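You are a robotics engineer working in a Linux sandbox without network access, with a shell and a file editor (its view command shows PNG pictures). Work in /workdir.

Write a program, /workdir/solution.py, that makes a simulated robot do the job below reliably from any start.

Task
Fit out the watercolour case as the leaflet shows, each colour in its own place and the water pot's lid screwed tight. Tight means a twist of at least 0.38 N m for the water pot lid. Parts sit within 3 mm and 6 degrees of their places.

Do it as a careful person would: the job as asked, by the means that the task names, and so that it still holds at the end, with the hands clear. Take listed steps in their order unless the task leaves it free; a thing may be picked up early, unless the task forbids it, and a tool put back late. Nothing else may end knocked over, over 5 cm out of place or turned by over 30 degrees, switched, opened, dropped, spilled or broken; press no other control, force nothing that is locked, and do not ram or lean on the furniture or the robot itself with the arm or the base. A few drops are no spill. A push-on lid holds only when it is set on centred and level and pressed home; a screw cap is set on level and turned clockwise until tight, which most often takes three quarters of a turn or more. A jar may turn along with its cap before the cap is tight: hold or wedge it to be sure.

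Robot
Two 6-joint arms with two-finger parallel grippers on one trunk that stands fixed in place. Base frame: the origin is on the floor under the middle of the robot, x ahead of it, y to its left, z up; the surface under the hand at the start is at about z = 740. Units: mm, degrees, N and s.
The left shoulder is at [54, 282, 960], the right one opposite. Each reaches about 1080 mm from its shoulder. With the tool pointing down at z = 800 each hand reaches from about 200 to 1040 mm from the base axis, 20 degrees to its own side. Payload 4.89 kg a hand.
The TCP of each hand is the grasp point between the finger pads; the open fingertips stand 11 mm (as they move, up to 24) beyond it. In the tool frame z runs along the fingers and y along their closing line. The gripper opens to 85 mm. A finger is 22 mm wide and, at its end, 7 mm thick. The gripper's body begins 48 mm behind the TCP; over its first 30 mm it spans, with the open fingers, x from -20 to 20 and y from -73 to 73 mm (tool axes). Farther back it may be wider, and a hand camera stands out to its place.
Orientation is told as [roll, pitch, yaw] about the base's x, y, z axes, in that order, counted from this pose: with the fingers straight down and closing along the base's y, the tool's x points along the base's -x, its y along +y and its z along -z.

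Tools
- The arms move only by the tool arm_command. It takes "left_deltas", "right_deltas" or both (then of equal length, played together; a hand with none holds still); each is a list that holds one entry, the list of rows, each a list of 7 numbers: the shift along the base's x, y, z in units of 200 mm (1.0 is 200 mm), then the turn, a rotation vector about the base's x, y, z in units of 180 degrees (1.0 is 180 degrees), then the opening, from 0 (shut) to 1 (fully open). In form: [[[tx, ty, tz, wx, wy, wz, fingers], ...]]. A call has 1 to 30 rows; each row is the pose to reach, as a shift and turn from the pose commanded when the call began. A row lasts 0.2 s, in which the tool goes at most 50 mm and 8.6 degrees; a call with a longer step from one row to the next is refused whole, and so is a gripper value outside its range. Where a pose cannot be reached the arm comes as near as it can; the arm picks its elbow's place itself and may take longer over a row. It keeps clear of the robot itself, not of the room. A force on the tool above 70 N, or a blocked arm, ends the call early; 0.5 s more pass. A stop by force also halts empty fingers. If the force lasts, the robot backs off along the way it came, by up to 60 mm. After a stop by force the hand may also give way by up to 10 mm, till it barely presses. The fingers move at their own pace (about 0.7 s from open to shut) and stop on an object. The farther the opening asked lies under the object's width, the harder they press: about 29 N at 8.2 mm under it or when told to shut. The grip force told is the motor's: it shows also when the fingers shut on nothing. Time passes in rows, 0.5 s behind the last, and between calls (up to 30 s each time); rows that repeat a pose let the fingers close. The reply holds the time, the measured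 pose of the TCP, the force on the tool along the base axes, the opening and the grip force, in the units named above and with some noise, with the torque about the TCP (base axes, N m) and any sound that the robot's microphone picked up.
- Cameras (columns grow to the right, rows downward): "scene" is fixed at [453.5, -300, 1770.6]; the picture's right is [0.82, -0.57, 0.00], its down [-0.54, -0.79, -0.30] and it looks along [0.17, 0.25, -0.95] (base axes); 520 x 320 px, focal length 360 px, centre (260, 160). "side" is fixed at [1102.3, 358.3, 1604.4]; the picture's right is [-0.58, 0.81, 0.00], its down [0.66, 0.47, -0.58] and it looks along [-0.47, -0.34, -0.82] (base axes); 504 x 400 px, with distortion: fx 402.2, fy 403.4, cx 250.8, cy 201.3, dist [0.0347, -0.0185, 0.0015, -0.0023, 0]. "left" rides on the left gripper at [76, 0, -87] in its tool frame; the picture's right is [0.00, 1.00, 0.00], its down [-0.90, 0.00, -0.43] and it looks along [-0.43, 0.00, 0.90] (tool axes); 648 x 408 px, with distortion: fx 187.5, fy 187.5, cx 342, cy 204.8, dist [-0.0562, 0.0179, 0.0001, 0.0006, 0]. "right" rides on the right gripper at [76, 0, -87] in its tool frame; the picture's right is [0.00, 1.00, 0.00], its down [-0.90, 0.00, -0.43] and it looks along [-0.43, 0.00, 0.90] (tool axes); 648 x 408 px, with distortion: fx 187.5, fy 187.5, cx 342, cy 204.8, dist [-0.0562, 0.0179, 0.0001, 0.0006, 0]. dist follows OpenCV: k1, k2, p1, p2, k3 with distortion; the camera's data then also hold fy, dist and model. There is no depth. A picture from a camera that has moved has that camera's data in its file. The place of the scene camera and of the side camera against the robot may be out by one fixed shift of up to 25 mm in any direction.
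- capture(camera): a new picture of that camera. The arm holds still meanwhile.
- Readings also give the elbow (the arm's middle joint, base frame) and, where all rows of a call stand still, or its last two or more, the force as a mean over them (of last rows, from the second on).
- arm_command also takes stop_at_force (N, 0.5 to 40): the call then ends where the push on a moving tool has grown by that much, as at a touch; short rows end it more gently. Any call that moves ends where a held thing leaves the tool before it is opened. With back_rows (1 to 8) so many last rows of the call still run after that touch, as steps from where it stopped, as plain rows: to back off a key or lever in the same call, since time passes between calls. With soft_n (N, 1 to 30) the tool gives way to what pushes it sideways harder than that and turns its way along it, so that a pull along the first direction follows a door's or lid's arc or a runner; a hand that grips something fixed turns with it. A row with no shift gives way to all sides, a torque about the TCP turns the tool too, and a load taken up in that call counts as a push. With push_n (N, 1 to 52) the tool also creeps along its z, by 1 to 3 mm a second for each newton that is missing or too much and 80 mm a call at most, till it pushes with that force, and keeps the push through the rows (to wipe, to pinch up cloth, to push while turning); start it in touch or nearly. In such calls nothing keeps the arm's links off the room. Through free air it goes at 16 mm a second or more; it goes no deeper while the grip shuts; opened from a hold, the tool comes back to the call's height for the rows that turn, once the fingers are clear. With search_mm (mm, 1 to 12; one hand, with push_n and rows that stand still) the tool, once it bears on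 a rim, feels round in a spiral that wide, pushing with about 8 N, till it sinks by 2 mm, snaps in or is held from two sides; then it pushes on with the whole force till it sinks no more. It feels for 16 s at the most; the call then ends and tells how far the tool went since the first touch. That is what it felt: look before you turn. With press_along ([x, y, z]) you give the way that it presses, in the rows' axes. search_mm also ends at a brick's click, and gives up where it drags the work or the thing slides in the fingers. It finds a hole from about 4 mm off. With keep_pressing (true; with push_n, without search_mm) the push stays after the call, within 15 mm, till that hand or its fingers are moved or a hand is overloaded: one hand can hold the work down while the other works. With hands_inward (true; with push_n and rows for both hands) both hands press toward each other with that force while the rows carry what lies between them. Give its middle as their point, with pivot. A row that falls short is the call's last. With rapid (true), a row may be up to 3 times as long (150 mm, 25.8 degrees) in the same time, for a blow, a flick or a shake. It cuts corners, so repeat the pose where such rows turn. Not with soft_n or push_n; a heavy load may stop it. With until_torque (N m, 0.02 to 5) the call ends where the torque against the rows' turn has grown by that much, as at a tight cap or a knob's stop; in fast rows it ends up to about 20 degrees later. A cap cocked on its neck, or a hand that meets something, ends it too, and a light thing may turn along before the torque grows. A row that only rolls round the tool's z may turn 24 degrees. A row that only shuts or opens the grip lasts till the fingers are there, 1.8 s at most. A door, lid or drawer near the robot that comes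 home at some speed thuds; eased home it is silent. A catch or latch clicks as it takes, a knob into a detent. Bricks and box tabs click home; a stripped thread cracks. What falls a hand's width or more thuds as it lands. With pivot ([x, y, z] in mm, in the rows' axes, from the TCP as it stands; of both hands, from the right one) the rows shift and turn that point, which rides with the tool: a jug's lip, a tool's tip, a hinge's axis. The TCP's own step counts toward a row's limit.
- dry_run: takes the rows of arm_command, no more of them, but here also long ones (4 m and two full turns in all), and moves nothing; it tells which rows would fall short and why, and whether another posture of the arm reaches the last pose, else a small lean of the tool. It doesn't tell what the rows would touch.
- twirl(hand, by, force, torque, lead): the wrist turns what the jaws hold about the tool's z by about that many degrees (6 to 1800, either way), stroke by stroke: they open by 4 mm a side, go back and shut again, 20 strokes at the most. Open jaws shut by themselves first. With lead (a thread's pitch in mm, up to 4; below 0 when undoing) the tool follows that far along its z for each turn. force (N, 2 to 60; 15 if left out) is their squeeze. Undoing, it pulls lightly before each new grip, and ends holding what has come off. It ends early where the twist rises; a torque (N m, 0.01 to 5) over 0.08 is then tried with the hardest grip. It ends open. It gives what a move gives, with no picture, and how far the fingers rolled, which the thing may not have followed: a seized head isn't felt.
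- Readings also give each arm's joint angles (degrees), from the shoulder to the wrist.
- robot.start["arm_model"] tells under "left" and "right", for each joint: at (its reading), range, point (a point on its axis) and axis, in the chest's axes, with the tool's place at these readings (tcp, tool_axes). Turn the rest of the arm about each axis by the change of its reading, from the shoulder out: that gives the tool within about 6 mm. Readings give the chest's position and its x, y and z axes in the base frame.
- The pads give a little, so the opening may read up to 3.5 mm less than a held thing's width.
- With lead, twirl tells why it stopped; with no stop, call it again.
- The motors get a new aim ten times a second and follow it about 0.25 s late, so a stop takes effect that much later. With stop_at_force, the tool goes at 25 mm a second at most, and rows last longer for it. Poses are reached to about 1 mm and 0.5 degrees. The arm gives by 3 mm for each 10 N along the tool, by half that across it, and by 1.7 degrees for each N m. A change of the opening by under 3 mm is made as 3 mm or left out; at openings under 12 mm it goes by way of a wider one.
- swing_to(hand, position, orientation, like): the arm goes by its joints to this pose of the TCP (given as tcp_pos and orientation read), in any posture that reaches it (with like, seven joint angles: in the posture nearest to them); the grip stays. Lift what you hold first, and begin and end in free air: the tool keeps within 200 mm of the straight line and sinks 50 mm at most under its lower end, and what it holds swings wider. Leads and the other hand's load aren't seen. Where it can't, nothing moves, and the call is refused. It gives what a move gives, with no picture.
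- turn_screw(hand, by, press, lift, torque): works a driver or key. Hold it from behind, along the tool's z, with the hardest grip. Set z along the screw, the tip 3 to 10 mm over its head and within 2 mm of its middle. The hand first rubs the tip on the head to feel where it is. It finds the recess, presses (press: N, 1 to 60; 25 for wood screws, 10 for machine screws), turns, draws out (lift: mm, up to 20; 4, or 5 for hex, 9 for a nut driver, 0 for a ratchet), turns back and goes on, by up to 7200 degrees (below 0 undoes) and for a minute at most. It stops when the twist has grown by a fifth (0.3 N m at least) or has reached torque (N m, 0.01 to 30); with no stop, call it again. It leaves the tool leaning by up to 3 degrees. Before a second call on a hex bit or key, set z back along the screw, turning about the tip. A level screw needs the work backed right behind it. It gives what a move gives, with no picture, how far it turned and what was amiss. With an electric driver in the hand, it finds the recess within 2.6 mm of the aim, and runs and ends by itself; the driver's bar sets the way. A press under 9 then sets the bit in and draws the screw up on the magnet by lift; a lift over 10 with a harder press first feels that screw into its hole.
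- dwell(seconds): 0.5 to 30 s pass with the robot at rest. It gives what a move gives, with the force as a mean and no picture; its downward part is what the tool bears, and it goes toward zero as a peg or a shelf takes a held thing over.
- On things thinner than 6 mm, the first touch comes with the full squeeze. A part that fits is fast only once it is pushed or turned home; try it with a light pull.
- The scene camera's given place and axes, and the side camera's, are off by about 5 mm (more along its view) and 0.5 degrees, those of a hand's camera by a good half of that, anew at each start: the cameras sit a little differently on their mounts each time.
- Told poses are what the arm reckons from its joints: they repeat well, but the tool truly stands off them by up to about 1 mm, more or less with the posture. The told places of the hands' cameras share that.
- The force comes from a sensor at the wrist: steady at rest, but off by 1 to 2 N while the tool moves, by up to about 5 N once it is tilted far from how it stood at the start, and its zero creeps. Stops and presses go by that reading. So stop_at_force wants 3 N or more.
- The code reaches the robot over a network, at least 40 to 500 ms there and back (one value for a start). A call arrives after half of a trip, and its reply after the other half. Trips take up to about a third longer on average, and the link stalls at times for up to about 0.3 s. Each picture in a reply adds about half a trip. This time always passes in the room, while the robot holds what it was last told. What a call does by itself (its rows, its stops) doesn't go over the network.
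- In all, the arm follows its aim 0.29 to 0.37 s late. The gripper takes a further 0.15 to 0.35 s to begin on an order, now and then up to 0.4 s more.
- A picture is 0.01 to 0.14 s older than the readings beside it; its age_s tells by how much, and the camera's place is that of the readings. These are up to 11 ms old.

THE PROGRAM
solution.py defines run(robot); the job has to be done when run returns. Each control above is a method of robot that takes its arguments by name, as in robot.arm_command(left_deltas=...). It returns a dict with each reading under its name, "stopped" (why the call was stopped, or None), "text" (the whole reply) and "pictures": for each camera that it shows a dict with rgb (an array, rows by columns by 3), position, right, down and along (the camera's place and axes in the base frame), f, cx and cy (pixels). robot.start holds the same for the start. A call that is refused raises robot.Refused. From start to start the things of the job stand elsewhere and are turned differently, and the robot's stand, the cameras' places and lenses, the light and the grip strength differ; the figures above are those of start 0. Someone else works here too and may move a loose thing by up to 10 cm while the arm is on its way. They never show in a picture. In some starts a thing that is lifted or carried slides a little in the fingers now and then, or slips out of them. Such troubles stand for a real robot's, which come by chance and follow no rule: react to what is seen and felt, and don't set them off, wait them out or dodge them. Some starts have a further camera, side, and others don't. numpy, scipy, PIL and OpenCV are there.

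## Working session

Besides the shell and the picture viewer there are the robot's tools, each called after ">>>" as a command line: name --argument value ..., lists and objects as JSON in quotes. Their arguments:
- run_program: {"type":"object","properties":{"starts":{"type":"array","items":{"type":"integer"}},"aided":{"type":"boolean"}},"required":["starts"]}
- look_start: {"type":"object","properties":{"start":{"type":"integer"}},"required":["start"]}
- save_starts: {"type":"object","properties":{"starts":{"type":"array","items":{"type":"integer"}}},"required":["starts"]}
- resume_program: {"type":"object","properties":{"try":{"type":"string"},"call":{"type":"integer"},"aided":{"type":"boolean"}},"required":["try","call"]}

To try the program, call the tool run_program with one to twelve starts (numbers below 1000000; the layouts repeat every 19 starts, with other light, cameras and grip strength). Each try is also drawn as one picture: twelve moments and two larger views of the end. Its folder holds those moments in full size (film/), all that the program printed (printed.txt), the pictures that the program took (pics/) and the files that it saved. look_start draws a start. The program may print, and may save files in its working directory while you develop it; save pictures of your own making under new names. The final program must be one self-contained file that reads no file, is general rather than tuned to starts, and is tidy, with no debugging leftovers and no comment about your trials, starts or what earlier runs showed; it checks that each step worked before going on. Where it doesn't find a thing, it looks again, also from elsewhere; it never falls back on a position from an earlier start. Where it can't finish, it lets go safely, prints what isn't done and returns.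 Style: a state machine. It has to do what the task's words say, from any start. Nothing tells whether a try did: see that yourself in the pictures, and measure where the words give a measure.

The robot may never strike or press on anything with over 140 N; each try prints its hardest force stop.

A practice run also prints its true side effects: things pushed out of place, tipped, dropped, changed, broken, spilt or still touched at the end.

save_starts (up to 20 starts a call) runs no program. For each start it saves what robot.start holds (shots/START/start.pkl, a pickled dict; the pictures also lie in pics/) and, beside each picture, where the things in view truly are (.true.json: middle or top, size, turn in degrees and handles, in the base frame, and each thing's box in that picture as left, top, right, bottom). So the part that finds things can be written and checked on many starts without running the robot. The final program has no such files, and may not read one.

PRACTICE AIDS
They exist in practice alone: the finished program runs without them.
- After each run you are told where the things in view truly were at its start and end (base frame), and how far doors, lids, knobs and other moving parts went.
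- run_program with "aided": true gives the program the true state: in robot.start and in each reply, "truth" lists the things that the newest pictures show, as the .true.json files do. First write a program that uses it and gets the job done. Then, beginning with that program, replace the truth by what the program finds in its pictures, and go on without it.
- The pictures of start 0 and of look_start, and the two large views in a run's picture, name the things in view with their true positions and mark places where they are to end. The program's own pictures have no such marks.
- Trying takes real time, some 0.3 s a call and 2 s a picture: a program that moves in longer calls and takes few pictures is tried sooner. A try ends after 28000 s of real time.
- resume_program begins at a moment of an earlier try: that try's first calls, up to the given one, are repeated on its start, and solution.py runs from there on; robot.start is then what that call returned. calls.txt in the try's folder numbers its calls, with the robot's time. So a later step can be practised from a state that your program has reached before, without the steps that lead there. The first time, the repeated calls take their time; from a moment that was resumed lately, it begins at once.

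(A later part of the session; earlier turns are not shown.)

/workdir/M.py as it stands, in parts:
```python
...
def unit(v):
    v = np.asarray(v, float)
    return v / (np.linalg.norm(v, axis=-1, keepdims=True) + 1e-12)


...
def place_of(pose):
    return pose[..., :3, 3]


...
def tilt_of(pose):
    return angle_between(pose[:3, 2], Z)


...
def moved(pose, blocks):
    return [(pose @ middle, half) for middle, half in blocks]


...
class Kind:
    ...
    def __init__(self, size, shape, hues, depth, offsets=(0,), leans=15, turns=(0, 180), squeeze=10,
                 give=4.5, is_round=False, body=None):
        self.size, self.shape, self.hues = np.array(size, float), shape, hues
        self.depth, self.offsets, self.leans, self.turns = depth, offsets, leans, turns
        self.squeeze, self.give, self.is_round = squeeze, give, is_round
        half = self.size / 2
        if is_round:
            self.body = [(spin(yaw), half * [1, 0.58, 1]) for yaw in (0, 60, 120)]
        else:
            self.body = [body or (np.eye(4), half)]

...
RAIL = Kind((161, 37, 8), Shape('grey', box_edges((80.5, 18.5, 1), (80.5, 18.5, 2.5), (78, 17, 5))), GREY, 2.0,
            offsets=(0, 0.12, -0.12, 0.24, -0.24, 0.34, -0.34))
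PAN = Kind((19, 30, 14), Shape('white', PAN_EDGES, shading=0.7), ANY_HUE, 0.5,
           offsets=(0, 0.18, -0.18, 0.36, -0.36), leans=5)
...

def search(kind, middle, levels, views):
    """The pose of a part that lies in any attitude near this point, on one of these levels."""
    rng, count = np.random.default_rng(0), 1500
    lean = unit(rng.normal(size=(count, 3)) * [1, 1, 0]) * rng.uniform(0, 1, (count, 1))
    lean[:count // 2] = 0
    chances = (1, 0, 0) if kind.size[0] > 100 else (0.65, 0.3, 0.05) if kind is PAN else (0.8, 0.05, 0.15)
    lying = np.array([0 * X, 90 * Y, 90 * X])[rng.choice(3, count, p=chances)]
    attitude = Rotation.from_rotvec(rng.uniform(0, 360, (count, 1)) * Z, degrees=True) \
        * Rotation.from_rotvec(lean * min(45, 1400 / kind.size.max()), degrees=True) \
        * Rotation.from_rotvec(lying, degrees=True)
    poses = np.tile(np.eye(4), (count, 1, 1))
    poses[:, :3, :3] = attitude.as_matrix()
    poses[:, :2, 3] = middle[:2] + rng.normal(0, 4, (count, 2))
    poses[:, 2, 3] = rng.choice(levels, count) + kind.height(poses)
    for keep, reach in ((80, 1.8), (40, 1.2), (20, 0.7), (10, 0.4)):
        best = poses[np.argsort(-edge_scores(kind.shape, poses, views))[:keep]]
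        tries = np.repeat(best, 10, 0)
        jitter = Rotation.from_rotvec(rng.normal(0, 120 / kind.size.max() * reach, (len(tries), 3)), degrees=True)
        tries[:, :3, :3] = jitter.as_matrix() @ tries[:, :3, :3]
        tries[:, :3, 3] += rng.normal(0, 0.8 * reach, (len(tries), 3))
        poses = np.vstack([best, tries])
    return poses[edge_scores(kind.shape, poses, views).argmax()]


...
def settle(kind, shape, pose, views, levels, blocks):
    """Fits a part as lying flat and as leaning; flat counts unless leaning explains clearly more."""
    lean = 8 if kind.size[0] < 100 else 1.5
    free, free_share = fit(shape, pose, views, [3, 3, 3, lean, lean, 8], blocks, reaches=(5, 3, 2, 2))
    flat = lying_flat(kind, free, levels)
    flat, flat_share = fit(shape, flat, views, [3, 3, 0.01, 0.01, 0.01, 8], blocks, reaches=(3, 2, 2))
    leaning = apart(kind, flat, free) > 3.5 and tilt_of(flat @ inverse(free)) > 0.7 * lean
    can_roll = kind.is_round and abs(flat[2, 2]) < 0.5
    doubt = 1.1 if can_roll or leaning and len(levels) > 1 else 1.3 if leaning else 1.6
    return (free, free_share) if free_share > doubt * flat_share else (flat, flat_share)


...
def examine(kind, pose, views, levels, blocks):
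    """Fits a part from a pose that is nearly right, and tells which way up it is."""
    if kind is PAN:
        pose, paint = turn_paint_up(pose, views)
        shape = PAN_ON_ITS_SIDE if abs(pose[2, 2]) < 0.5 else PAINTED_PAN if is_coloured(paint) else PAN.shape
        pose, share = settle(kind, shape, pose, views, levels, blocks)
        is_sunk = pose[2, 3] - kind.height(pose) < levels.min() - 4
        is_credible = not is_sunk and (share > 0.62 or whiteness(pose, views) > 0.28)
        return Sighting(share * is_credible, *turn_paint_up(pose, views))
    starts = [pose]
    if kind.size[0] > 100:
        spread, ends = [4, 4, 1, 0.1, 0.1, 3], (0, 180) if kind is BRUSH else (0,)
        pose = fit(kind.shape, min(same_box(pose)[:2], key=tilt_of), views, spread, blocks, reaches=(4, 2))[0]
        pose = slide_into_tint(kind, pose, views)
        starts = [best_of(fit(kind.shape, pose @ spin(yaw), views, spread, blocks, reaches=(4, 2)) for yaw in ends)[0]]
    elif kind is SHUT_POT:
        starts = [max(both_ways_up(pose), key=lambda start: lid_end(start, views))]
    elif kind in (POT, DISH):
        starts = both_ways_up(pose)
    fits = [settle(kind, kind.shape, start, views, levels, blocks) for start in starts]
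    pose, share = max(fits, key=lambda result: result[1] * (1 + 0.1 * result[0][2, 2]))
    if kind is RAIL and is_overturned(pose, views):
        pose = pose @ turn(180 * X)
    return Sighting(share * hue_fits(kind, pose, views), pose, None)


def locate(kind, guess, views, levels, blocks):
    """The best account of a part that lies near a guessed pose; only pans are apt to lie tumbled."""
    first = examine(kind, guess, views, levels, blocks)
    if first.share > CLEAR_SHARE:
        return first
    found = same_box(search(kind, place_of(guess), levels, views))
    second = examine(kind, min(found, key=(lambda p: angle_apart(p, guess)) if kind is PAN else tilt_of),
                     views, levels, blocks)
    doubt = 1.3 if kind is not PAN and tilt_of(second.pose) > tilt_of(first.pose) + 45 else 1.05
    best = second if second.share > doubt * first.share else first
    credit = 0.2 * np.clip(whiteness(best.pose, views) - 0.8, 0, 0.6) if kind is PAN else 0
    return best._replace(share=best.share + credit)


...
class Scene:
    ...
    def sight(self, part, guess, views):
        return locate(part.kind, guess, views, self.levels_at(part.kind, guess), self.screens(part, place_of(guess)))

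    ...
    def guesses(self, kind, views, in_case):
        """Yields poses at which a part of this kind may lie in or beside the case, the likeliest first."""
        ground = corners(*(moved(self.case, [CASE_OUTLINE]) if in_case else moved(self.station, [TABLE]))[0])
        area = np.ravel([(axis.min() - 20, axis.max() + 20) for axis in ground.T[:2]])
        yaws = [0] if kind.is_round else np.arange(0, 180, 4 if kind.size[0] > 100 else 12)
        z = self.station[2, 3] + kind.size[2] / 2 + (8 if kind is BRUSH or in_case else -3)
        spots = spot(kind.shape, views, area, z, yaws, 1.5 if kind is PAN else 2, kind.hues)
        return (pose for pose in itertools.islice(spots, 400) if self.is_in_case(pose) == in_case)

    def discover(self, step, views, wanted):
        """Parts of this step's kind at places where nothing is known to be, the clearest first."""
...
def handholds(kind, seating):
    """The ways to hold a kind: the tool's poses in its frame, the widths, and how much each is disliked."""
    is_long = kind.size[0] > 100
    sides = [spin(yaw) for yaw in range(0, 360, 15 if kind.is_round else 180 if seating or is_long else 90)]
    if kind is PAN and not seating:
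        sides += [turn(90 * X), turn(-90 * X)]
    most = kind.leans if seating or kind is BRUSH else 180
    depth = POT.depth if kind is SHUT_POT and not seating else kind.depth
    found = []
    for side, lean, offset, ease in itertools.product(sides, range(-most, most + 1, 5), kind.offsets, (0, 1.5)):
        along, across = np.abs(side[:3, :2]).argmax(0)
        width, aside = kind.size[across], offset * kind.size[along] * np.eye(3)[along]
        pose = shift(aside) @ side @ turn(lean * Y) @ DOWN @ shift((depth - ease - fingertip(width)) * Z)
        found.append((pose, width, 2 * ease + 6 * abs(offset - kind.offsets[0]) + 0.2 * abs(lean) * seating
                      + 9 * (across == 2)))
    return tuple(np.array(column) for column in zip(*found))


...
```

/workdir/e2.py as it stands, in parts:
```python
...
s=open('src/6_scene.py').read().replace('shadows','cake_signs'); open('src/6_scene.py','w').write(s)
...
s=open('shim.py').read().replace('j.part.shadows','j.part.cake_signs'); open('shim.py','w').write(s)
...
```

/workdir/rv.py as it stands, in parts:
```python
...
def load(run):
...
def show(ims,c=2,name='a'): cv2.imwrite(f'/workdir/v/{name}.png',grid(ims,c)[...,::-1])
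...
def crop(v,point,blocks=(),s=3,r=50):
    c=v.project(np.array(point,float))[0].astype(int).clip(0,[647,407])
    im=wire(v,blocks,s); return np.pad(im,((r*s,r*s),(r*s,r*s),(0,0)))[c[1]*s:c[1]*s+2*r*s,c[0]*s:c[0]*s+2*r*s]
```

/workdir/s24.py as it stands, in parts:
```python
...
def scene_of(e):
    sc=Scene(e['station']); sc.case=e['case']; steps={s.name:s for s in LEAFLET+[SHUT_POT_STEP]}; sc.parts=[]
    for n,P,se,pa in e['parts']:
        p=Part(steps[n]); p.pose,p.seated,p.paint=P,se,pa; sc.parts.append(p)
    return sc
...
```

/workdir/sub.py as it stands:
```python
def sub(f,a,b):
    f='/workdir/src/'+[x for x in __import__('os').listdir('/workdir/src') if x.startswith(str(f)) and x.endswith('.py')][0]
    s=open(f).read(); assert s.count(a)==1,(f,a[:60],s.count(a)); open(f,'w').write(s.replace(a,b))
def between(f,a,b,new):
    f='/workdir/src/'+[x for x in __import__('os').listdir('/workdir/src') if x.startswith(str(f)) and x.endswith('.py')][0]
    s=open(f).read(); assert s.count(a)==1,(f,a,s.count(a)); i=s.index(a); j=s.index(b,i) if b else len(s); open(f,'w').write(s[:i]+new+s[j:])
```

View /workdir/runs/026_start117/film.png

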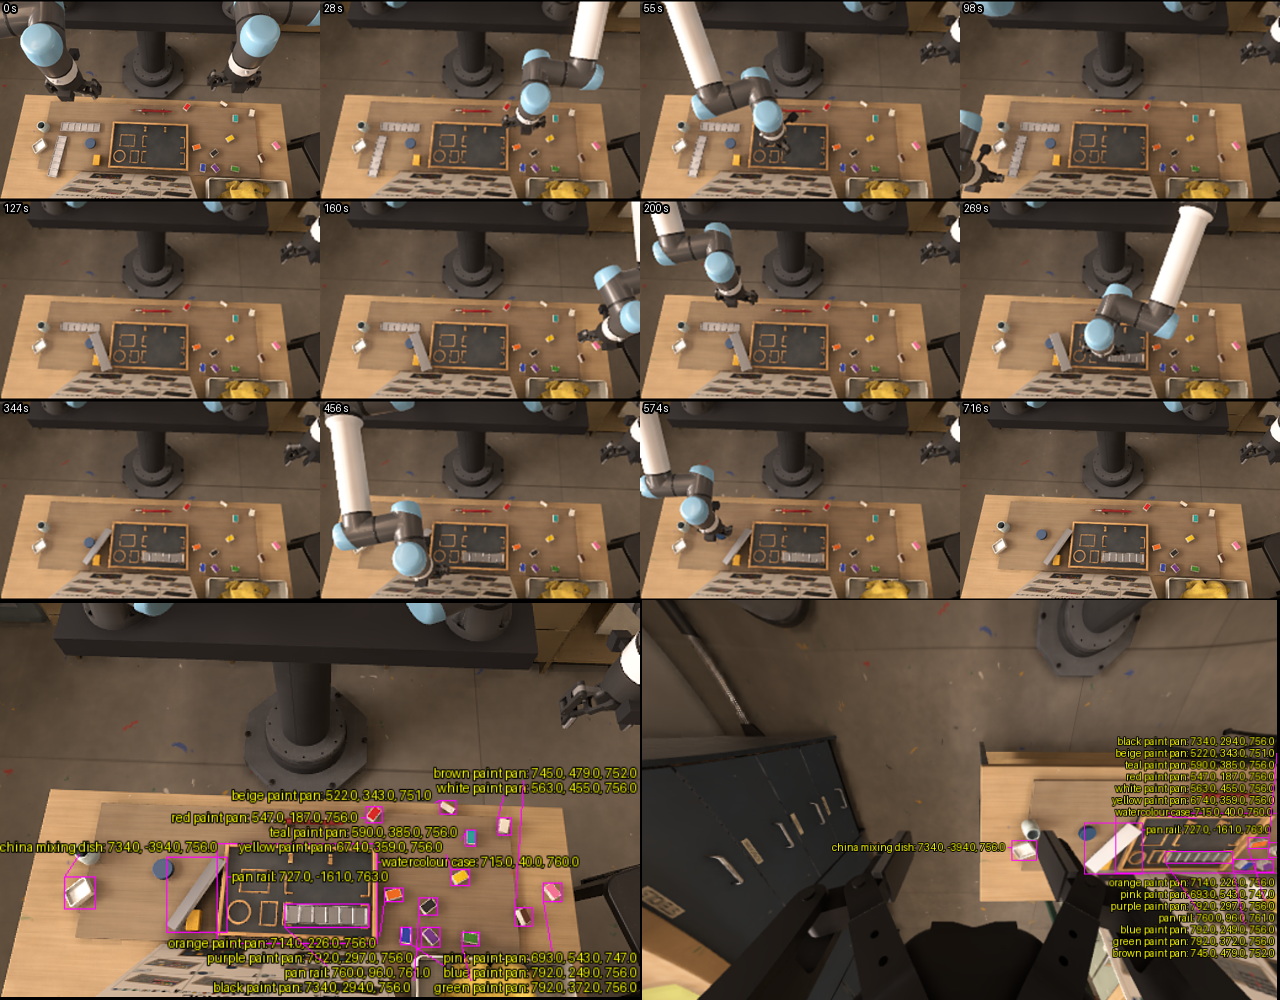

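```bash
cd /workdir && export OMP_NUM_THREADS=1 && cat rv.py s24.py dev.py | head -120; cat src/4_vision.py
```

```text
from dev import *
from PIL import Image
class Lazy(dict):
    def __missing__(e,k):
        assert k=='view'
        p=dict(e['pic']); p['rgb']=np.array(Image.open(e['file']).convert('RGB'))
        return View(p,e['mount'],moved(e['tool'],finger_blocks(e['width'])+palm_blocks(e['width'])),e['wood'])
def load(run):
    V=pickle.load(open(f'/workdir/runs/{run}/V.pkl','rb')); out={}
    fs=sorted((f for f in glob.glob(f'/workdir/runs/{run}/pics/*.png') if '/000_' not in f),key=lambda f:int(f.split('/')[-1].split('_')[0]))
    for e,f in zip(V,fs):
        assert e['hand'] in f; out[e['n']]=Lazy(e,file=f)
    for h in ('left','right'):
        L=[e for e in out.values() if e['hand']==h]
        for e in L: e['wood'],e['mount']=L[-1]['wood'],L[-1]['mount']
    return out
def show(ims,c=2,name='a'): cv2.imwrite(f'/workdir/v/{name}.png',grid(ims,c)[...,::-1])
def tpose(t):
    return t
def plot(xs,ys,title='',lo=0,hi=255,w=300,h=220,mean=True):
    im=np.full((h,w,3),255,np.uint8); X_=((xs-xs[0])/(xs[-1]-xs[0])*(w-1)); rng=np.random.default_rng(1)
    for g in np.arange(np.ceil(xs[0]),xs[-1],2): cv2.line(im,(int(np.interp(g,xs,X_)),0),(int(np.interp(g,xs,X_)),h),(150,150,150) if g==0 else (230,230,230),1)
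    f=lambda y:np.c_[X_,(hi-y)/(hi-lo)*h].round().astype(np.int32)
    for y in ys[::max(1,len(ys)//20)]: cv2.polylines(im,[f(y)],False,[int(c) for c in rng.integers(60,230,3)],1,cv2.LINE_AA)
    if len(ys) and mean: cv2.polylines(im,[f(np.mean(ys,0))],False,(0,0,0),2,cv2.LINE_AA)
    cv2.putText(im,title,(3,h-5),0,.45,(0,0,0),1); im[:,0]=0; im[0]=0; return im
def crop(v,point,blocks=(),s=3,r=50):
    c=v.project(np.array(point,float))[0].astype(int).clip(0,[647,407])
    im=wire(v,blocks,s); return np.pad(im,((r*s,r*s),(r*s,r*s),(0,0)))[c[1]*s:c[1]*s+2*r*s,c[0]*s:c[0]*s+2*r*s]
from rv import *
import sys
def scene_of(e):
    sc=Scene(e['station']); sc.case=e['case']; steps={s.name:s for s in LEAFLET+[SHUT_POT_STEP]}; sc.parts=[]
    for n,P,se,pa in e['parts']:
        p=Part(steps[n]); p.pose,p.seated,p.paint=P,se,pa; sc.parts.append(p)
    return sc
if __name__=='__main__':
    R={}
    for s in (0,4,5):
        V=load(f'013_start{s}')
        for e in V.values():
            if e['state']=='check':
                sc=scene_of(e); p=[p for p in sc.parts if p.step.name==e['part']][0]
                T,sh=sc.measure(p,[e['view']]); R.setdefault(('check',p.step.name.split()[-1]),[]).append([*sc.misfit(p,T),sh])
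        es=[e for e in V.values() if e['state']=='inspect']; sc=scene_of(es[-1]); vs=[e['view'] for e in es]; sc.follow_case(vs)
        for p in sc.parts:
            T,sh=sc.measure(p,sc.best_views(vs,p.pose)); R.setdefault(('insp',p.step.name.split()[-1]),[]).append([*sc.misfit(p,T),sh])
        if s==int(sys.argv[1]): show([v.rgb for v in vs],2)
    for k,r in sorted(R.items()): r=np.array(r); print(k,len(r),'dist',np.percentile(r[:,0],[50,100]),'ang',np.percentile(r[:,1],[50,100]),'share',np.percentile(r[:,2],[0,50,100]))
import os,pickle,glob,time; os.system('python /workdir/mk.py')
from M import *
from mos import data,grid,save
np.set_printoptions(precision=2,suppress=True,linewidth=160)
NS=[int(f.split('start')[1].split('/')[0]) for f in sorted(glob.glob('/workdir/runs/01[01]_*/P.pkl'))]
def toolpose(p):
    T=shift(p['tcp']); T[:3,:3]=Rotation.from_euler('xyz',p['ori'],degrees=True).as_matrix()@np.diag([-1,1,-1.]); return T
def view(p,m=np.eye(4),w=85,wood=np.array([175,135,97.])): return View(p,m,moved(toolpose(p),finger_blocks(w)+palm_blocks(w)),wood)
def matcol(case,V):
    pts=carry(case,[[x,y,0] for x in range(-160,80,12) for y in [*range(-400,-170,12),*range(180,410,12)]]); return np.median(np.vstack([sample(v.rgb,v.project(pts[v.sees(pts)])[0]) for v in V]),0)
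def truth(P): return list({(t['name'],tuple(t['centre'])):t for p in P for t in (p['truth'] or [])}.values())
def draw(shape,pose,v,blocks=[],s=4,r=None,reach=2):
    pts,g,o,f=match_edges(shape,pose,v,reach,list(blocks)); px=v.project(pts)[0]
    im=cv2.resize(v.rgb,None,fx=s,fy=s,interpolation=cv2.INTER_CUBIC).clip(0,255).astype(np.uint8)
    for u,k,d in zip(px,f,o): cv2.circle(im,tuple(np.round((u+.5)*s-.5).astype(int)),1,(0,255,0) if k and abs(d)<.8 else (255,0,255) if k else (255,0,0),-1)
    if r:
        c=(v.project(place_of(pose))[0]*s).astype(int).clip(0,[647*s,407*s]); im=np.pad(im,((r*s,r*s),(r*s,r*s),(0,0)))[c[1]:c[1]+2*r*s,c[0]:c[0]+2*r*s]
    return im

def wire(v,blocks,s=1,im=None,col=(0,255,0)):
    if im is None: im=cv2.resize(v.rgb,None,fx=s,fy=s,interpolation=cv2.INTER_CUBIC).clip(0,255).astype(np.uint8)
    for b in blocks:
        C=corners(*b)
        for i in range(8):
            for k in(1,2,4):
                if not i&k:
                    px,ok=v.project(C[i]+np.linspace(0,1,30)[:,None]*(C[i|k]-C[i]))
                    for u in px[ok]: cv2.circle(im,tuple(np.round((u+.5)*s-.5).astype(int)),0 if s<2 else 1,col,-1)
    return im

# ---------------------------------------------------------------- seeing

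FINGER_ROW = 224


def sample(image, pixels):
    """The image at these (column, row) places."""
    at = [pixels[..., 1], pixels[..., 0]]
    if image.ndim == 2:
        return map_coordinates(image, at, np.float32, order=1, mode='nearest')
    return np.stack([sample(image[..., c], pixels) for c in range(image.shape[2])], -1)


def edge_field(rgb):
    """Edge directions as doubled-angle vectors: long at a clear edge, whatever its polarity."""
    r, g, b = cv2.split(np.log(cv2.GaussianBlur(np.float32(rgb), (0, 0), 0.7) + 25))
    total = 0
    for channel in ((r + g + b) / 3, 1.5 * (r - b), 2 * g - r - b):
        dy, dx = np.gradient(channel)
        total = total + (dx + 1j * dy) ** 2
    peak = cv2.dilate(np.abs(total).astype(np.float32), np.ones((3, 3)))
    return (total / (peak + 0.035 ** 2)).astype(np.complex64)


class View:
    """One picture with its camera, the boxes of the hand in front of it, and the mat's colour."""

    def __init__(self, picture, mount, blocks, wood):
        u, _, vt = np.linalg.svd(np.array([picture['right'], picture['down'], picture['along']], float).T)
        self.told = shift(picture['position'])
        self.told[:3, :3] = u @ vt
        self.focal = np.array([picture['f'], picture.get('fy', picture['f'])])
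        self.centre = np.array([picture['cx'], picture['cy']])
        self.dist = picture.get('dist', np.zeros(5))
        self.rgb = np.ascontiguousarray(picture['rgb'], np.uint8)
        self.blocks, self.wood = blocks, wood
        self.maps = {}
        self.mount(mount)

    def mount(self, correction):
        self.pose = self.told @ correction
        self.eye = place_of(self.pose)

    def project(self, points):
        """Pixels of the points, and which of them lie in the picture."""
        local = (points - self.eye) @ self.pose[:3, :3]
        depth = np.maximum(local[..., 2], 1)
        x, y = local[..., 0] / depth, local[..., 1] / depth
        k1, k2, p1, p2, k3 = self.dist
        r2 = np.minimum(x * x + y * y, 4)
        gain = 1 + r2 * (k1 + r2 * (k2 + r2 * k3))
        bent = np.stack([x * gain + 2 * p1 * x * y + p2 * (r2 + 2 * x * x),
                         y * gain + 2 * p2 * x * y + p1 * (r2 + 2 * y * y)], -1)
        pixels = bent * self.focal + self.centre
        (rows, columns, _), column, row = self.rgb.shape, pixels[..., 0], pixels[..., 1]
        inside = (r2 < 2.4) & (depth > 15) & (column > 4) & (row > 4) & (column < columns - 5) & (row < rows - 5)
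        return pixels, inside

    def slope(self, points):
        """Pixels per mm along the base's axes, as N x 2 x 3."""
        pixels = self.project(points[:, None] + 0.05 * np.eye(4, 3))[0]
        return (pixels[:, :3] - pixels[:, 3:]).swapaxes(1, 2) / 0.05

    def sees(self, points):
        points = np.atleast_2d(points)
        return self.project(points)[1] & ~hidden(self.eye, points, self.blocks)

    def colour(self, points):
        return np.median(sample(self.rgb, self.project(points)[0]), 0)

    def ceiling(self):
        """The level at which each channel clips."""
        if 'ceiling' not in self.maps:
            self.maps['ceiling'] = np.percentile(self.rgb[::2, ::2].reshape(-1, 3), 99.9, axis=0)
        return self.maps['ceiling']

    def tint(self, name):
        if name not in self.maps:
            r, g, b = cv2.split(cv2.GaussianBlur(np.float32(self.rgb), (0, 0), 0.6))
            wr, wg, wb = map(float, self.wood)
            if name == 'wood':
                value = r - 0.8 * b
            elif name == 'white':
                value = 1.5 * (np.minimum(np.minimum(r, g), b) - 0.7 * wb / wr * np.maximum(np.maximum(r, g), b))
            elif name == 'grey':
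                value = 150 * np.log((b + 3) / (r + 3) * wr / wb).clip(0, 0.4) * (4 * r / wr - 1.6).clip(0, 1)
            elif name == 'red':
                value = wg / wr * r - g
            elif name == 'yellow':
                value = np.maximum(1.5 * (wb / wg * g - b), 2.5 * (np.minimum(r, g) - 220))
            else:
                value = 1.5 * (b - wb / wr * r)
            self.maps[name] = value
        return self.maps[name]

    def edges(self):
        if 'edges' not in self.maps:
            self.maps['edges'] = edge_field(self.rgb)
        return self.maps['edges']


def match_edges(shape, pose, view, reach, blocks):
    """Seeks the shape's edges in a view, within reach pixels of where the pose puts them.

    Gives the points in sight, their pixel shift per mm, the offsets found and which were found.
    """
    step = shape.steps(pose[None], view.eye)[0]
    points = carry(pose, shape.points[step != 0])
    tangents = shape.tangents[step != 0] @ pose[:3, :3].T * step[step != 0, None]
    sight = points - view.eye
    margin = np.linalg.norm(sight, axis=1, keepdims=True) / view.focal[0]
    outside = points - 2 * margin * unit(np.cross(tangents, sight))
    pixels, keep = view.project(points)
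    if shape.blocks:
        keep &= ~hidden(view.eye, outside + sight, view.blocks + blocks + moved(pose, shape.blocks))
        keep &= ~hidden(view.eye, points - 0.5 * unit(sight), moved(pose, shape.blocks))
    else:
        keep &= ~hidden(view.eye, outside - 2 * unit(sight), view.blocks + blocks)
    points, pixels = points[keep], pixels[keep]
    slope = view.slope(points)
    along = unit(np.einsum('nij,nj->ni', slope, tangents[keep]))
    across = along[:, ::-1] * [1, -1]
    stations = np.arange(-reach - 1, reach + 1.01, 0.5)
    strip = pixels[:, None, None] + stations[:, None, None] * across[:, None, None] \
        + np.array([-1, 0, 1])[:, None] * along[:, None, None]
    profile = sample(view.tint(shape.tint), strip).mean(2)
    rise, stations = profile[:, 2:] - profile[:, :-2], stations[1:-1]
    before, middle, after = rise[:, :-2], rise[:, 1:-1], rise[:, 2:]
    peaks = (middle >= before) & (middle >= after) & (middle > 2.5)
    best = np.argmax(peaks * np.sqrt(np.abs(middle)) * np.exp(-(stations[1:-1] / reach) ** 2), 1)
    a, b, c, found = (m[np.arange(len(best)), best] for m in (before, middle, after, peaks))
    offsets = stations[best + 1] + 0.25 * (a - c) / np.minimum(a - 2 * b + c, -1e-6)
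    return points, np.einsum('ni,nij->nj', across, slope), np.where(found, offsets, 0), found


def rigid_rows(points, gains, frame):
    """Pixel shifts per mm and per degree of a motion in this frame."""
    gains = gains @ frame[:3, :3]
    return np.hstack([gains, np.radians(np.cross(carry(inverse(frame), points), gains))])


def motion(vector):
    return shift(vector[:3]) @ turn(vector[3:])


def robust_step(rows, offsets, state, spread, scale):
    """The change of state that explains the offsets, with outliers weighed down."""
    prior = np.diag(1 / np.square(spread))
    change, weights = np.zeros(len(state)), 1 / (1 + (offsets / (2 * scale)) ** 2)
    for _ in range(5):
        weighed = rows.T * weights
        change = np.linalg.solve(weighed @ rows + prior, weighed @ offsets - prior @ state)
        weights = 1 / (1 + ((offsets - rows @ change) / scale) ** 2)
    return change


def fit(shape, pose, views, spread, blocks=(), axes=np.eye(4), reaches=(4, 3, 2, 2)):
    """Refines a pose; spread tells how free it is along and about the axes.

    Gives the pose and the share of the shape's edges that are seen where it puts them.
    """
    frame = put_at(axes, place_of(pose))
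    start, state, share = inverse(frame) @ pose, np.zeros(6), 0.0
    for reach in reaches if views else ():
        matches = [match_edges(shape, pose, view, reach, list(blocks)) for view in views]
        points, gains, offsets, found = (np.concatenate(m) for m in zip(*matches))
        if found.sum() < 8:
            return pose, 0.0
        rows = rigid_rows(points[found], gains[found], put_at(frame, place_of(pose)))
        change = robust_step(rows, offsets[found], state, spread, reach / 4)
        state += change
        pose = frame @ motion(state) @ start
        share = np.exp(-(offsets[found] - rows @ change) ** 2).sum() / (len(found) + 4)
    return pose, share


def best_of(fits):
    return max(fits, key=lambda result: result[1])


def calibrate(case, views):
    """Finds the case and how the camera sits on its mount, from views in differing attitudes."""
    spread = [30, 30, 0.3, 0.02, 0.02, 10, 1, 1, 1, 0.1, 0.1, 0.1]
    start, state, share = case, np.zeros(12), 0.0
    for reach in (9, 7, 5, 4, 3, 2, 2):
        rows, offsets, total = [], [], 0
        for view in views:
            points, gains, offset, found = match_edges(CASE, case, view, reach, [])
            rows.append(np.hstack([rigid_rows(points, gains, case), -rigid_rows(points, gains, view.pose)])[found])
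            offsets.append(offset[found])
            total += len(found)
        rows, offsets = np.vstack(rows), np.concatenate(offsets)
        change = robust_step(rows, offsets, state, spread, reach / 4)
        state += change
        case, mount = start @ motion(state[:6]), motion(state[6:])
        for view in views:
            view.mount(mount)
        share = np.exp(-(offsets - rows @ change) ** 2).sum() / (total + 4)
    return case, mount, share


def has_hue(colours, wood, hues):
    """Which colours differ from wood and lie in these ranges."""
    logs = np.log((colours + 3.0) / wood)
    green, blue = logs[..., 1] - logs[..., 0], logs[..., 2] - logs[..., 0]
    fits = np.hypot(green, blue) > 0.2
    for value, (low, high) in zip((green, blue, logs[..., 2]), hues):
        fits &= (low < value) & (value < high)
    return fits


def plan_maps(views, area, z, cell, hues):
    """The views' edges on a level plane, and where they show these hues; columns run along x, rows along y."""
    x0, x1, y0, y1 = area
    x, y = np.meshgrid(np.arange(x0, x1, cell), np.arange(y0, y1, cell))
    points = np.stack([x, y, np.full(x.shape, z)], -1)
    edges, patches, weights = 0, np.zeros(x.shape), 1e-3
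    for view in views:
        pixels, inside = view.project(points)
        inside &= pixels[..., 1] < FINGER_ROW
        sight = points - view.eye
        weight = inside * (200 * sight[..., 2] / np.einsum('ijk,ijk->ij', sight, sight)) ** 2
        picture = cv2.remap(view.rgb, pixels.astype(np.float32), None, cv2.INTER_LINEAR,
                            borderMode=cv2.BORDER_REPLICATE)
        edges, weights = edges + weight * edge_field(picture), weights + weight
        if hues:
            patches += weight * has_hue(picture, view.wood, hues)
    return edges / weights, patches / weights


def spot(shape, views, area, z, yaws, cell, hues=None):
    """Yields poses of an upright shape whose origin lies at height z, the likeliest first."""
    step = shape.steps(np.eye(4)[None], Z * 1e5)[0]
    upper = (step != 0) & (shape.points[:, 2] > shape.points[step != 0, 2].max() - 11)
    points, tangents = shape.points[upper], shape.tangents[upper]
    field, patches = plan_maps(views, area, z + points[:, 2].mean(), cell, hues)
    parts = [cv2.GaussianBlur(part.astype(np.float32), (0, 0), 1.0) for part in (field.real, field.imag)]
    radius = int(np.linalg.norm(points[:, :2], axis=1).max() / cell) + 1
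    scores = []
    for yaw in yaws:
        column, row = np.round(carry(spin(yaw), points)[:, :2] / cell).astype(int).T + radius
        kernel = np.zeros((2 * radius + 1,) * 2, np.complex64)
        np.add.at(kernel, (row, column), -(carry(spin(yaw), tangents) @ [1, 1j, 0]) ** 2 / len(points))
        scores.append(sum(cv2.filter2D(part, -1, k.copy(), borderType=cv2.BORDER_CONSTANT)
                          for part, k in zip(parts, (kernel.real, kernel.imag))))
    girth = np.abs(points[:, :2]).max(0).min()
    best, which = np.max(scores, 0) + 0.25 * cv2.GaussianBlur(patches, (0, 0), 0.7 * girth / cell), np.argmax(scores, 0)
    while best.max() > 0:
        row, column = np.unravel_index(best.argmax(), best.shape)
        yield shift(area[0] + column * cell, area[2] + row * cell, z) @ spin(yaws[which[row, column]])
        cv2.circle(best, (int(column), int(row)), int(20 / cell), -1.0, -1)
```

```bash
cd /workdir && export OMP_NUM_THREADS=1 && cat > s70.py <<'E'
from s24 import *
V=load('026_start117')
ims=[]
for n in (112,114,116,118,120,122):
    e=V[n]; v=e['view']
    t=[t for t in e['truth'] if 'rail' in t['name'] and t['centre'][1]<-100]
    if n==112: print(t)
    ims.append(crop(v,[727,-161,763],s=2,r=110))
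show(ims,3)
E
python s70.py; grep -n -A14 ' 5[3-9][0-9].[0-9] look' runs/026_start117/log.txt | grep -v ' pan ' | cut -c1-220 | head -70
```

```text
477: 549.6 look lid cpu93
478- 557.0    #289 r 8  o55 [748.5, -105.4, 839.9] [-0.3, 0.2, 48.7] F [-0.2, -1.1, -0.5] T [0.15, -0.06, 0.0] w 54.8 0.1  
479- 557.0    #290 pic right
480- 558.7    #291 r 4  o55 [711.4, -199.6, 818.9] [-0.3, 0.1, 48.6] F [0.1, -0.5, -0.9] T [0.06, 0.02, 0.01] w 54.8 0.0  
481- 558.7    #292 pic right
482- 558.7   seen (712.1 -199.6 755.6|t0.0 y-40.9) 0.73  plan right lay (712.1 -199.6 774.4|t0.0 h49.1) > (680.6 -234.7 774.5|t0.0 h0.1) w41/55
483- 558.7 take lid cpu93
484- 560.4    #293 r 2  o55 [712.6, -199.4, 809.7] [-0.3, 0.2, 49.2] F [-0.2, -0.4, -0.3] T [0.04, -0.03, 0.02] w 54.8 0.1  
485- 563.6    #294 r 12 {'stop_at_force': 6} o55 [712.2, -199.2, 774.9] [-0.3, 0.2, 49.2] F [-0.1, -0.7, -0.4] T [0.11, -0.05, 0.01] w 54.8 0.0  
486- 565.4    #295 r 2  o31 [712.1, -199.2, 774.9] [-0.3, 0.2, 49.2] F [-0.1, -0.9, -0.5] T [0.13, -0.05, 0.0] w 40.8 30.9  
487- 567.1    #296 r 5  o31 [711.9, -199.3, 806.4] [-0.3, 0.2, 49.2] F [-0.1, -0.9, -1.4] T [0.11, -0.02, 0.0] w 40.8 31.7  
488- 567.1 bring lid cpu93
489- 570.3    #297 r 12  o31 [680.9, -234.6, 799.5] [0.1, -0.1, 0.4] F [-0.3, -0.7, -0.5] T [0.1, -0.06, 0.02] w 40.8 31.0  
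490- 570.3 lay lid cpu93
491- 571.5    #298 r 2  o31 [680.8, -234.8, 792.3] [0.1, -0.1, 0.4] F [0.0, -0.9, -0.3] T [0.13, -0.01, 0.01] w 40.8 30.8  
--
496: 577.5 look front rail cpu93
497- 580.8    #302 r 5  o51 [792.6, -240.7, 838.8] [-0.2, 0.2, -29.7] F [-0.3, -0.7, -0.9] T [0.08, -0.06, 0.01] w 51.6 0.2  
498- 580.8    #303 pic right
499- 583.0    #304 r 6  o51 [726.9, -163.4, 818.8] [0.2, 0.2, -29.7] F [-0.2, -0.8, -0.9] T [0.11, -0.06, -0.01] w 51.6 0.1  
500- 583.0    #305 pic right
502- 583.0 take front rail cpu96
503- 585.8    #306 r 2  o51 [731.9, -166.1, 808.7] [0.2, 0.2, -29.7] F [-0.6, -0.6, -0.6] T [0.08, -0.1, 0.03] w 51.6 0.1  
504- 589.0    #307 r 12 {'stop_at_force': 6} o51 [731.7, -165.9, 773.6] [0.2, 0.2, -29.7] F [0.0, -0.8, -0.5] T [0.11, -0.01, 0.02] w 51.6 0.1  
505- 590.8    #308 r 2  o27 [731.7, -166.0, 773.6] [0.1, 0.2, -29.7] F [-0.4, -1.0, -0.2] T [0.08, -0.06, 0.01] w 27.6 0.7  
506- 592.5    #309 r 2  o51 [731.7, -166.0, 773.6] [0.1, 0.2, -29.7] F [-0.1, -0.7, -0.6] T [0.09, -0.04, 0.02] w 50.8 0.1  
507- 594.5    #310 r 6  o51 [731.4, -166.0, 818.7] [0.2, 0.2, -29.7] F [0.2, -0.4, -1.1] T [0.05, 0.02, -0.01] w 50.8 0.0  
508- 594.5   SETBACK the grip missed
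509- 594.5 recover front rail cpu96
510- 594.5 seek front rail cpu96Traceback (most recent call last):
  File "/workdir/s70.py", line 2, in <module>
    V=load('026_start117')
  File "/workdir/rv.py", line 12, in load
    assert e['hand'] in f; out[e['n']]=Lazy(e,file=f)
           ^^^^^^^^^^^^^^
AssertionError
```

View /workdir/v/a.png

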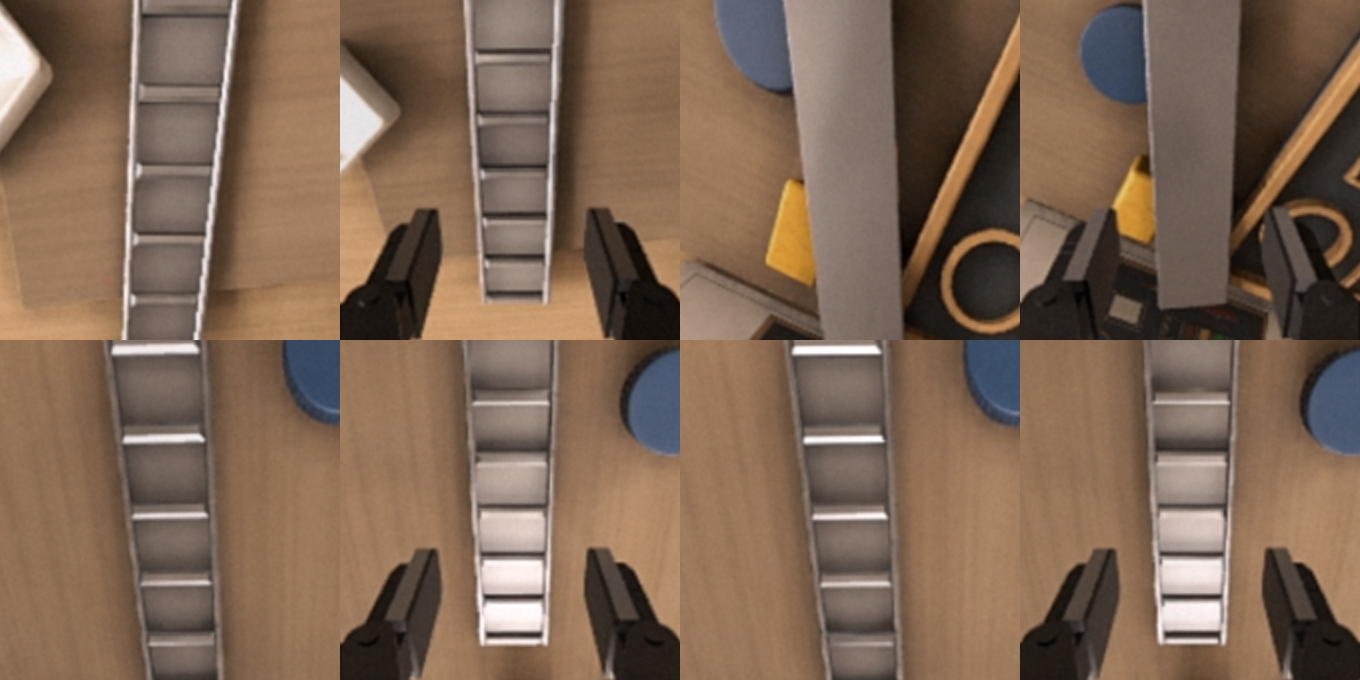

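```bash
cd /workdir && export OMP_NUM_THREADS=1 && ls runs/026_start117/pics | grep png | sed -n '1,8p;36,46p'; ls runs/026_start117/pics | grep -c png; python - <<'E'
import pickle
print(len(pickle.load(open('/workdir/runs/026_start117/V.pkl','rb'))))
E
sed -i "s/    for e,f in zip(V,fs):/    fs=[f for f in fs if 'left' in f or 'right' in f][-len(V):]\n    for e,f in zip(V,fs):/" rv.py; python s70.py
```

```text
095_right.png
099_left.png
102_left.png
104_left.png
108_left.png
110_left.png
112_left.png
115_left.png
179_right.png
182_right.png
184_right.png
191_right.png
199_left.png
201_left.png
203_left.png
205_left.png
207_left.png
210_left.png
222_right.png
175
174
[{'name': 'pan rail', 'centre': [726.0, -164.0, 763.0], 'size': [161.0, 37.0, 8.0], 'yaw': -29.0, 'tilt': 144, 'foot_top_z': [748.0, 777.0]}]
```

View /workdir/v/a.png

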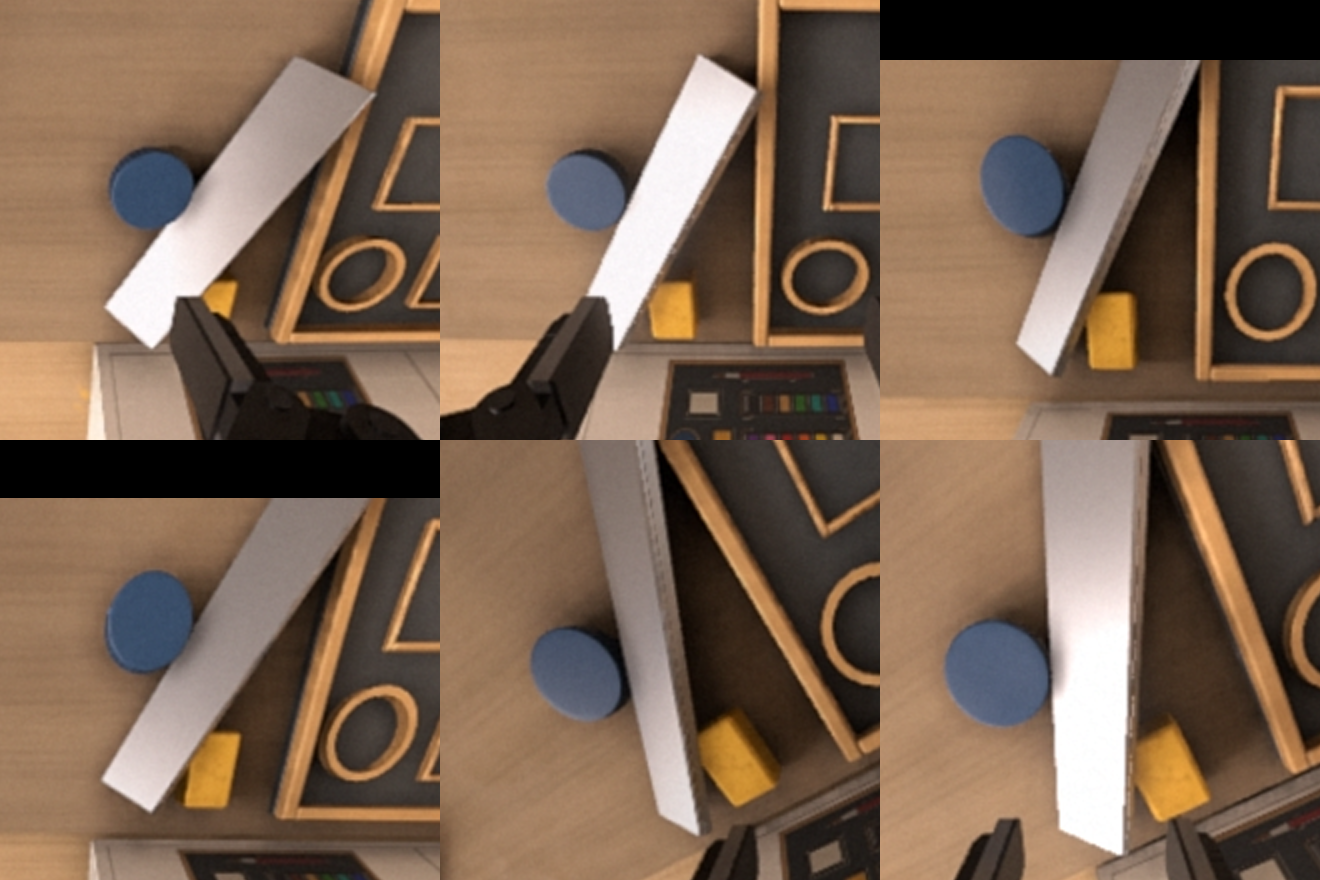

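```bash
cd /workdir && export OMP_NUM_THREADS=1 && cp -r src src_026 && python - <<'E'
from sub import *
sub(5,'''def search(kind, middle, levels, views):
    """The pose of a part that lies in any attitude near this point, on one of these levels."""
    rng, count = np.random.default_rng(0), 1500
    lean = unit(rng.normal(size=(count, 3)) * [1, 1, 0]) * rng.uniform(0, 1, (count, 1))
    lean[:count // 2] = 0
    chances = (1, 0, 0) if kind.size[0] > 100 else (0.65, 0.3, 0.05) if kind is PAN else (0.8, 0.05, 0.15)
    lying = np.array([0 * X, 90 * Y, 90 * X])[rng.choice(3, count, p=chances)]
    attitude = Rotation.from_rotvec(rng.uniform(0, 360, (count, 1)) * Z, degrees=True) \\
        * Rotation.from_rotvec(lean * min(45, 1400 / kind.size.max()), degrees=True) \\
        * Rotation.from_rotvec(lying, degrees=True)
    poses = np.tile(np.eye(4), (count, 1, 1))
    poses[:, :3, :3] = attitude.as_matrix()
    poses[:, :2, 3] = middle[:2] + rng.normal(0, 4, (count, 2))
''','''def attitudes(kind, guess, count, rng):
    """Random ways for a part to lie, half of them flat; a long part keeps near the guessed heading."""
    leaning = (np.arange(count) >= count // 2)[:, None]
    if kind.is_long:
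        yaws = np.degrees(np.arctan2(guess[1, 0], guess[0, 0])) + rng.normal(0, 5, count)
        leans = rng.uniform(-1, 1, (count, 2)) * [15, 90 * (kind is RAIL)] * leaning
        return Rotation.from_euler('ZYX', np.c_[yaws, leans], degrees=True)
    lean = unit(rng.normal(size=(count, 3)) * [1, 1, 0]) * rng.uniform(0, 1, (count, 1)) * leaning
    chances = (0.65, 0.3, 0.05) if kind is PAN else (0.8, 0.05, 0.15)
    lying = np.array([0 * X, 90 * Y, 90 * X])[rng.choice(3, count, p=chances)]
    return Rotation.from_rotvec(rng.uniform(0, 360, (count, 1)) * Z, degrees=True) \\
        * Rotation.from_rotvec(lean * min(45, 1400 / kind.size.max()), degrees=True) \\
        * Rotation.from_rotvec(lying, degrees=True)


def search(kind, guess, levels, views):
    """The pose of a part that lies in any attitude near a guessed place, on one of these levels."""
    rng, count = np.random.default_rng(0), 1500
    poses = np.tile(np.eye(4), (count, 1, 1))
    poses[:, :3, :3] = attitudes(kind, guess, count, rng).as_matrix()
    poses[:, :2, 3] = guess[:2, 3] + rng.normal(0, 4, (count, 2))
''')
sub(5,'search(kind, place_of(guess), levels, views)','search(kind, guess, levels, views)')
sub(5,"lean = 8 if kind.size[0] < 100 else 1.5","lean = 1.5 if kind.is_long else 8")
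sub(5,"    if kind.size[0] > 100:\n","    if kind.is_long:\n")
sub(3,"self.squeeze, self.give, self.is_round = squeeze, give, is_round","self.squeeze, self.give, self.is_round, self.is_long = squeeze, give, is_round, size[0] > 100")
sub(6,"4 if kind.size[0] > 100 else 12","4 if kind.is_long else 12")
sub(8,"    is_long = kind.size[0] > 100\n","")
sub(8,"180 if seating or is_long else 90","180 if seating or kind.is_long else 90")
E
cat > s71.py <<'E'
from s24 import *
V=load('026_start117')
def P(T): return '(%.1f %.1f %.1f t%.0f x%s)'%(*place_of(T),tilt_of(T),T[:3,0].round(2))
ims=[]
for ns in ((112,114,116,118),(120,122),(124,126,128,130),(303,305)):
    sc=scene_of(V[ns[0]]); vs=[V[n]['view'] for n in ns]; p=sc.parts[1]; g=p.pose; p.pose=None
    print(ns,[(t['centre'],t['tilt']) for t in V[ns[0]]['truth'] if 'rail' in t['name'] and t['centre'][1]<-100])
    t0=time.time()
    if len(ns)>2: f=sc.discover(p.step,vs,1); r=[(q.share,q.pose) for q in f]
    else: s=sc.sight(p,g,vs); r=[s[:2]]
    for sh,T in r: print('  ',round(sh,2),P(T),'%.1fs'%(time.time()-t0)); ims+=[crop(v,[727,-161,763],moved(T,RAIL.body),s=2,r=110) for v in vs[:2]]
show(ims,4)
E
python s71.py
```

```text
(112, 114, 116, 118) [([726.0, -164.0, 763.0], 144)]
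   0.8 (725.1 -164.3 763.5 t144 x[-0.87  0.49 -0.  ]) 0.8s
(120, 122) [([726.0, -164.0, 763.0], 144)]
   0.72 (724.8 -164.3 763.2 t143 x[-0.87  0.49 -0.01]) 0.1s
(124, 126, 128, 130) [([726.0, -164.0, 763.0], 144)]
   0.79 (725.2 -164.6 763.8 t143 x[-0.87  0.49  0.01]) 0.8s
(303, 305) [([726.0, -164.0, 763.0], 144)]
   0.85 (725.7 -164.6 762.8 t143 x[-0.87  0.49 -0.01]) 0.1s
```

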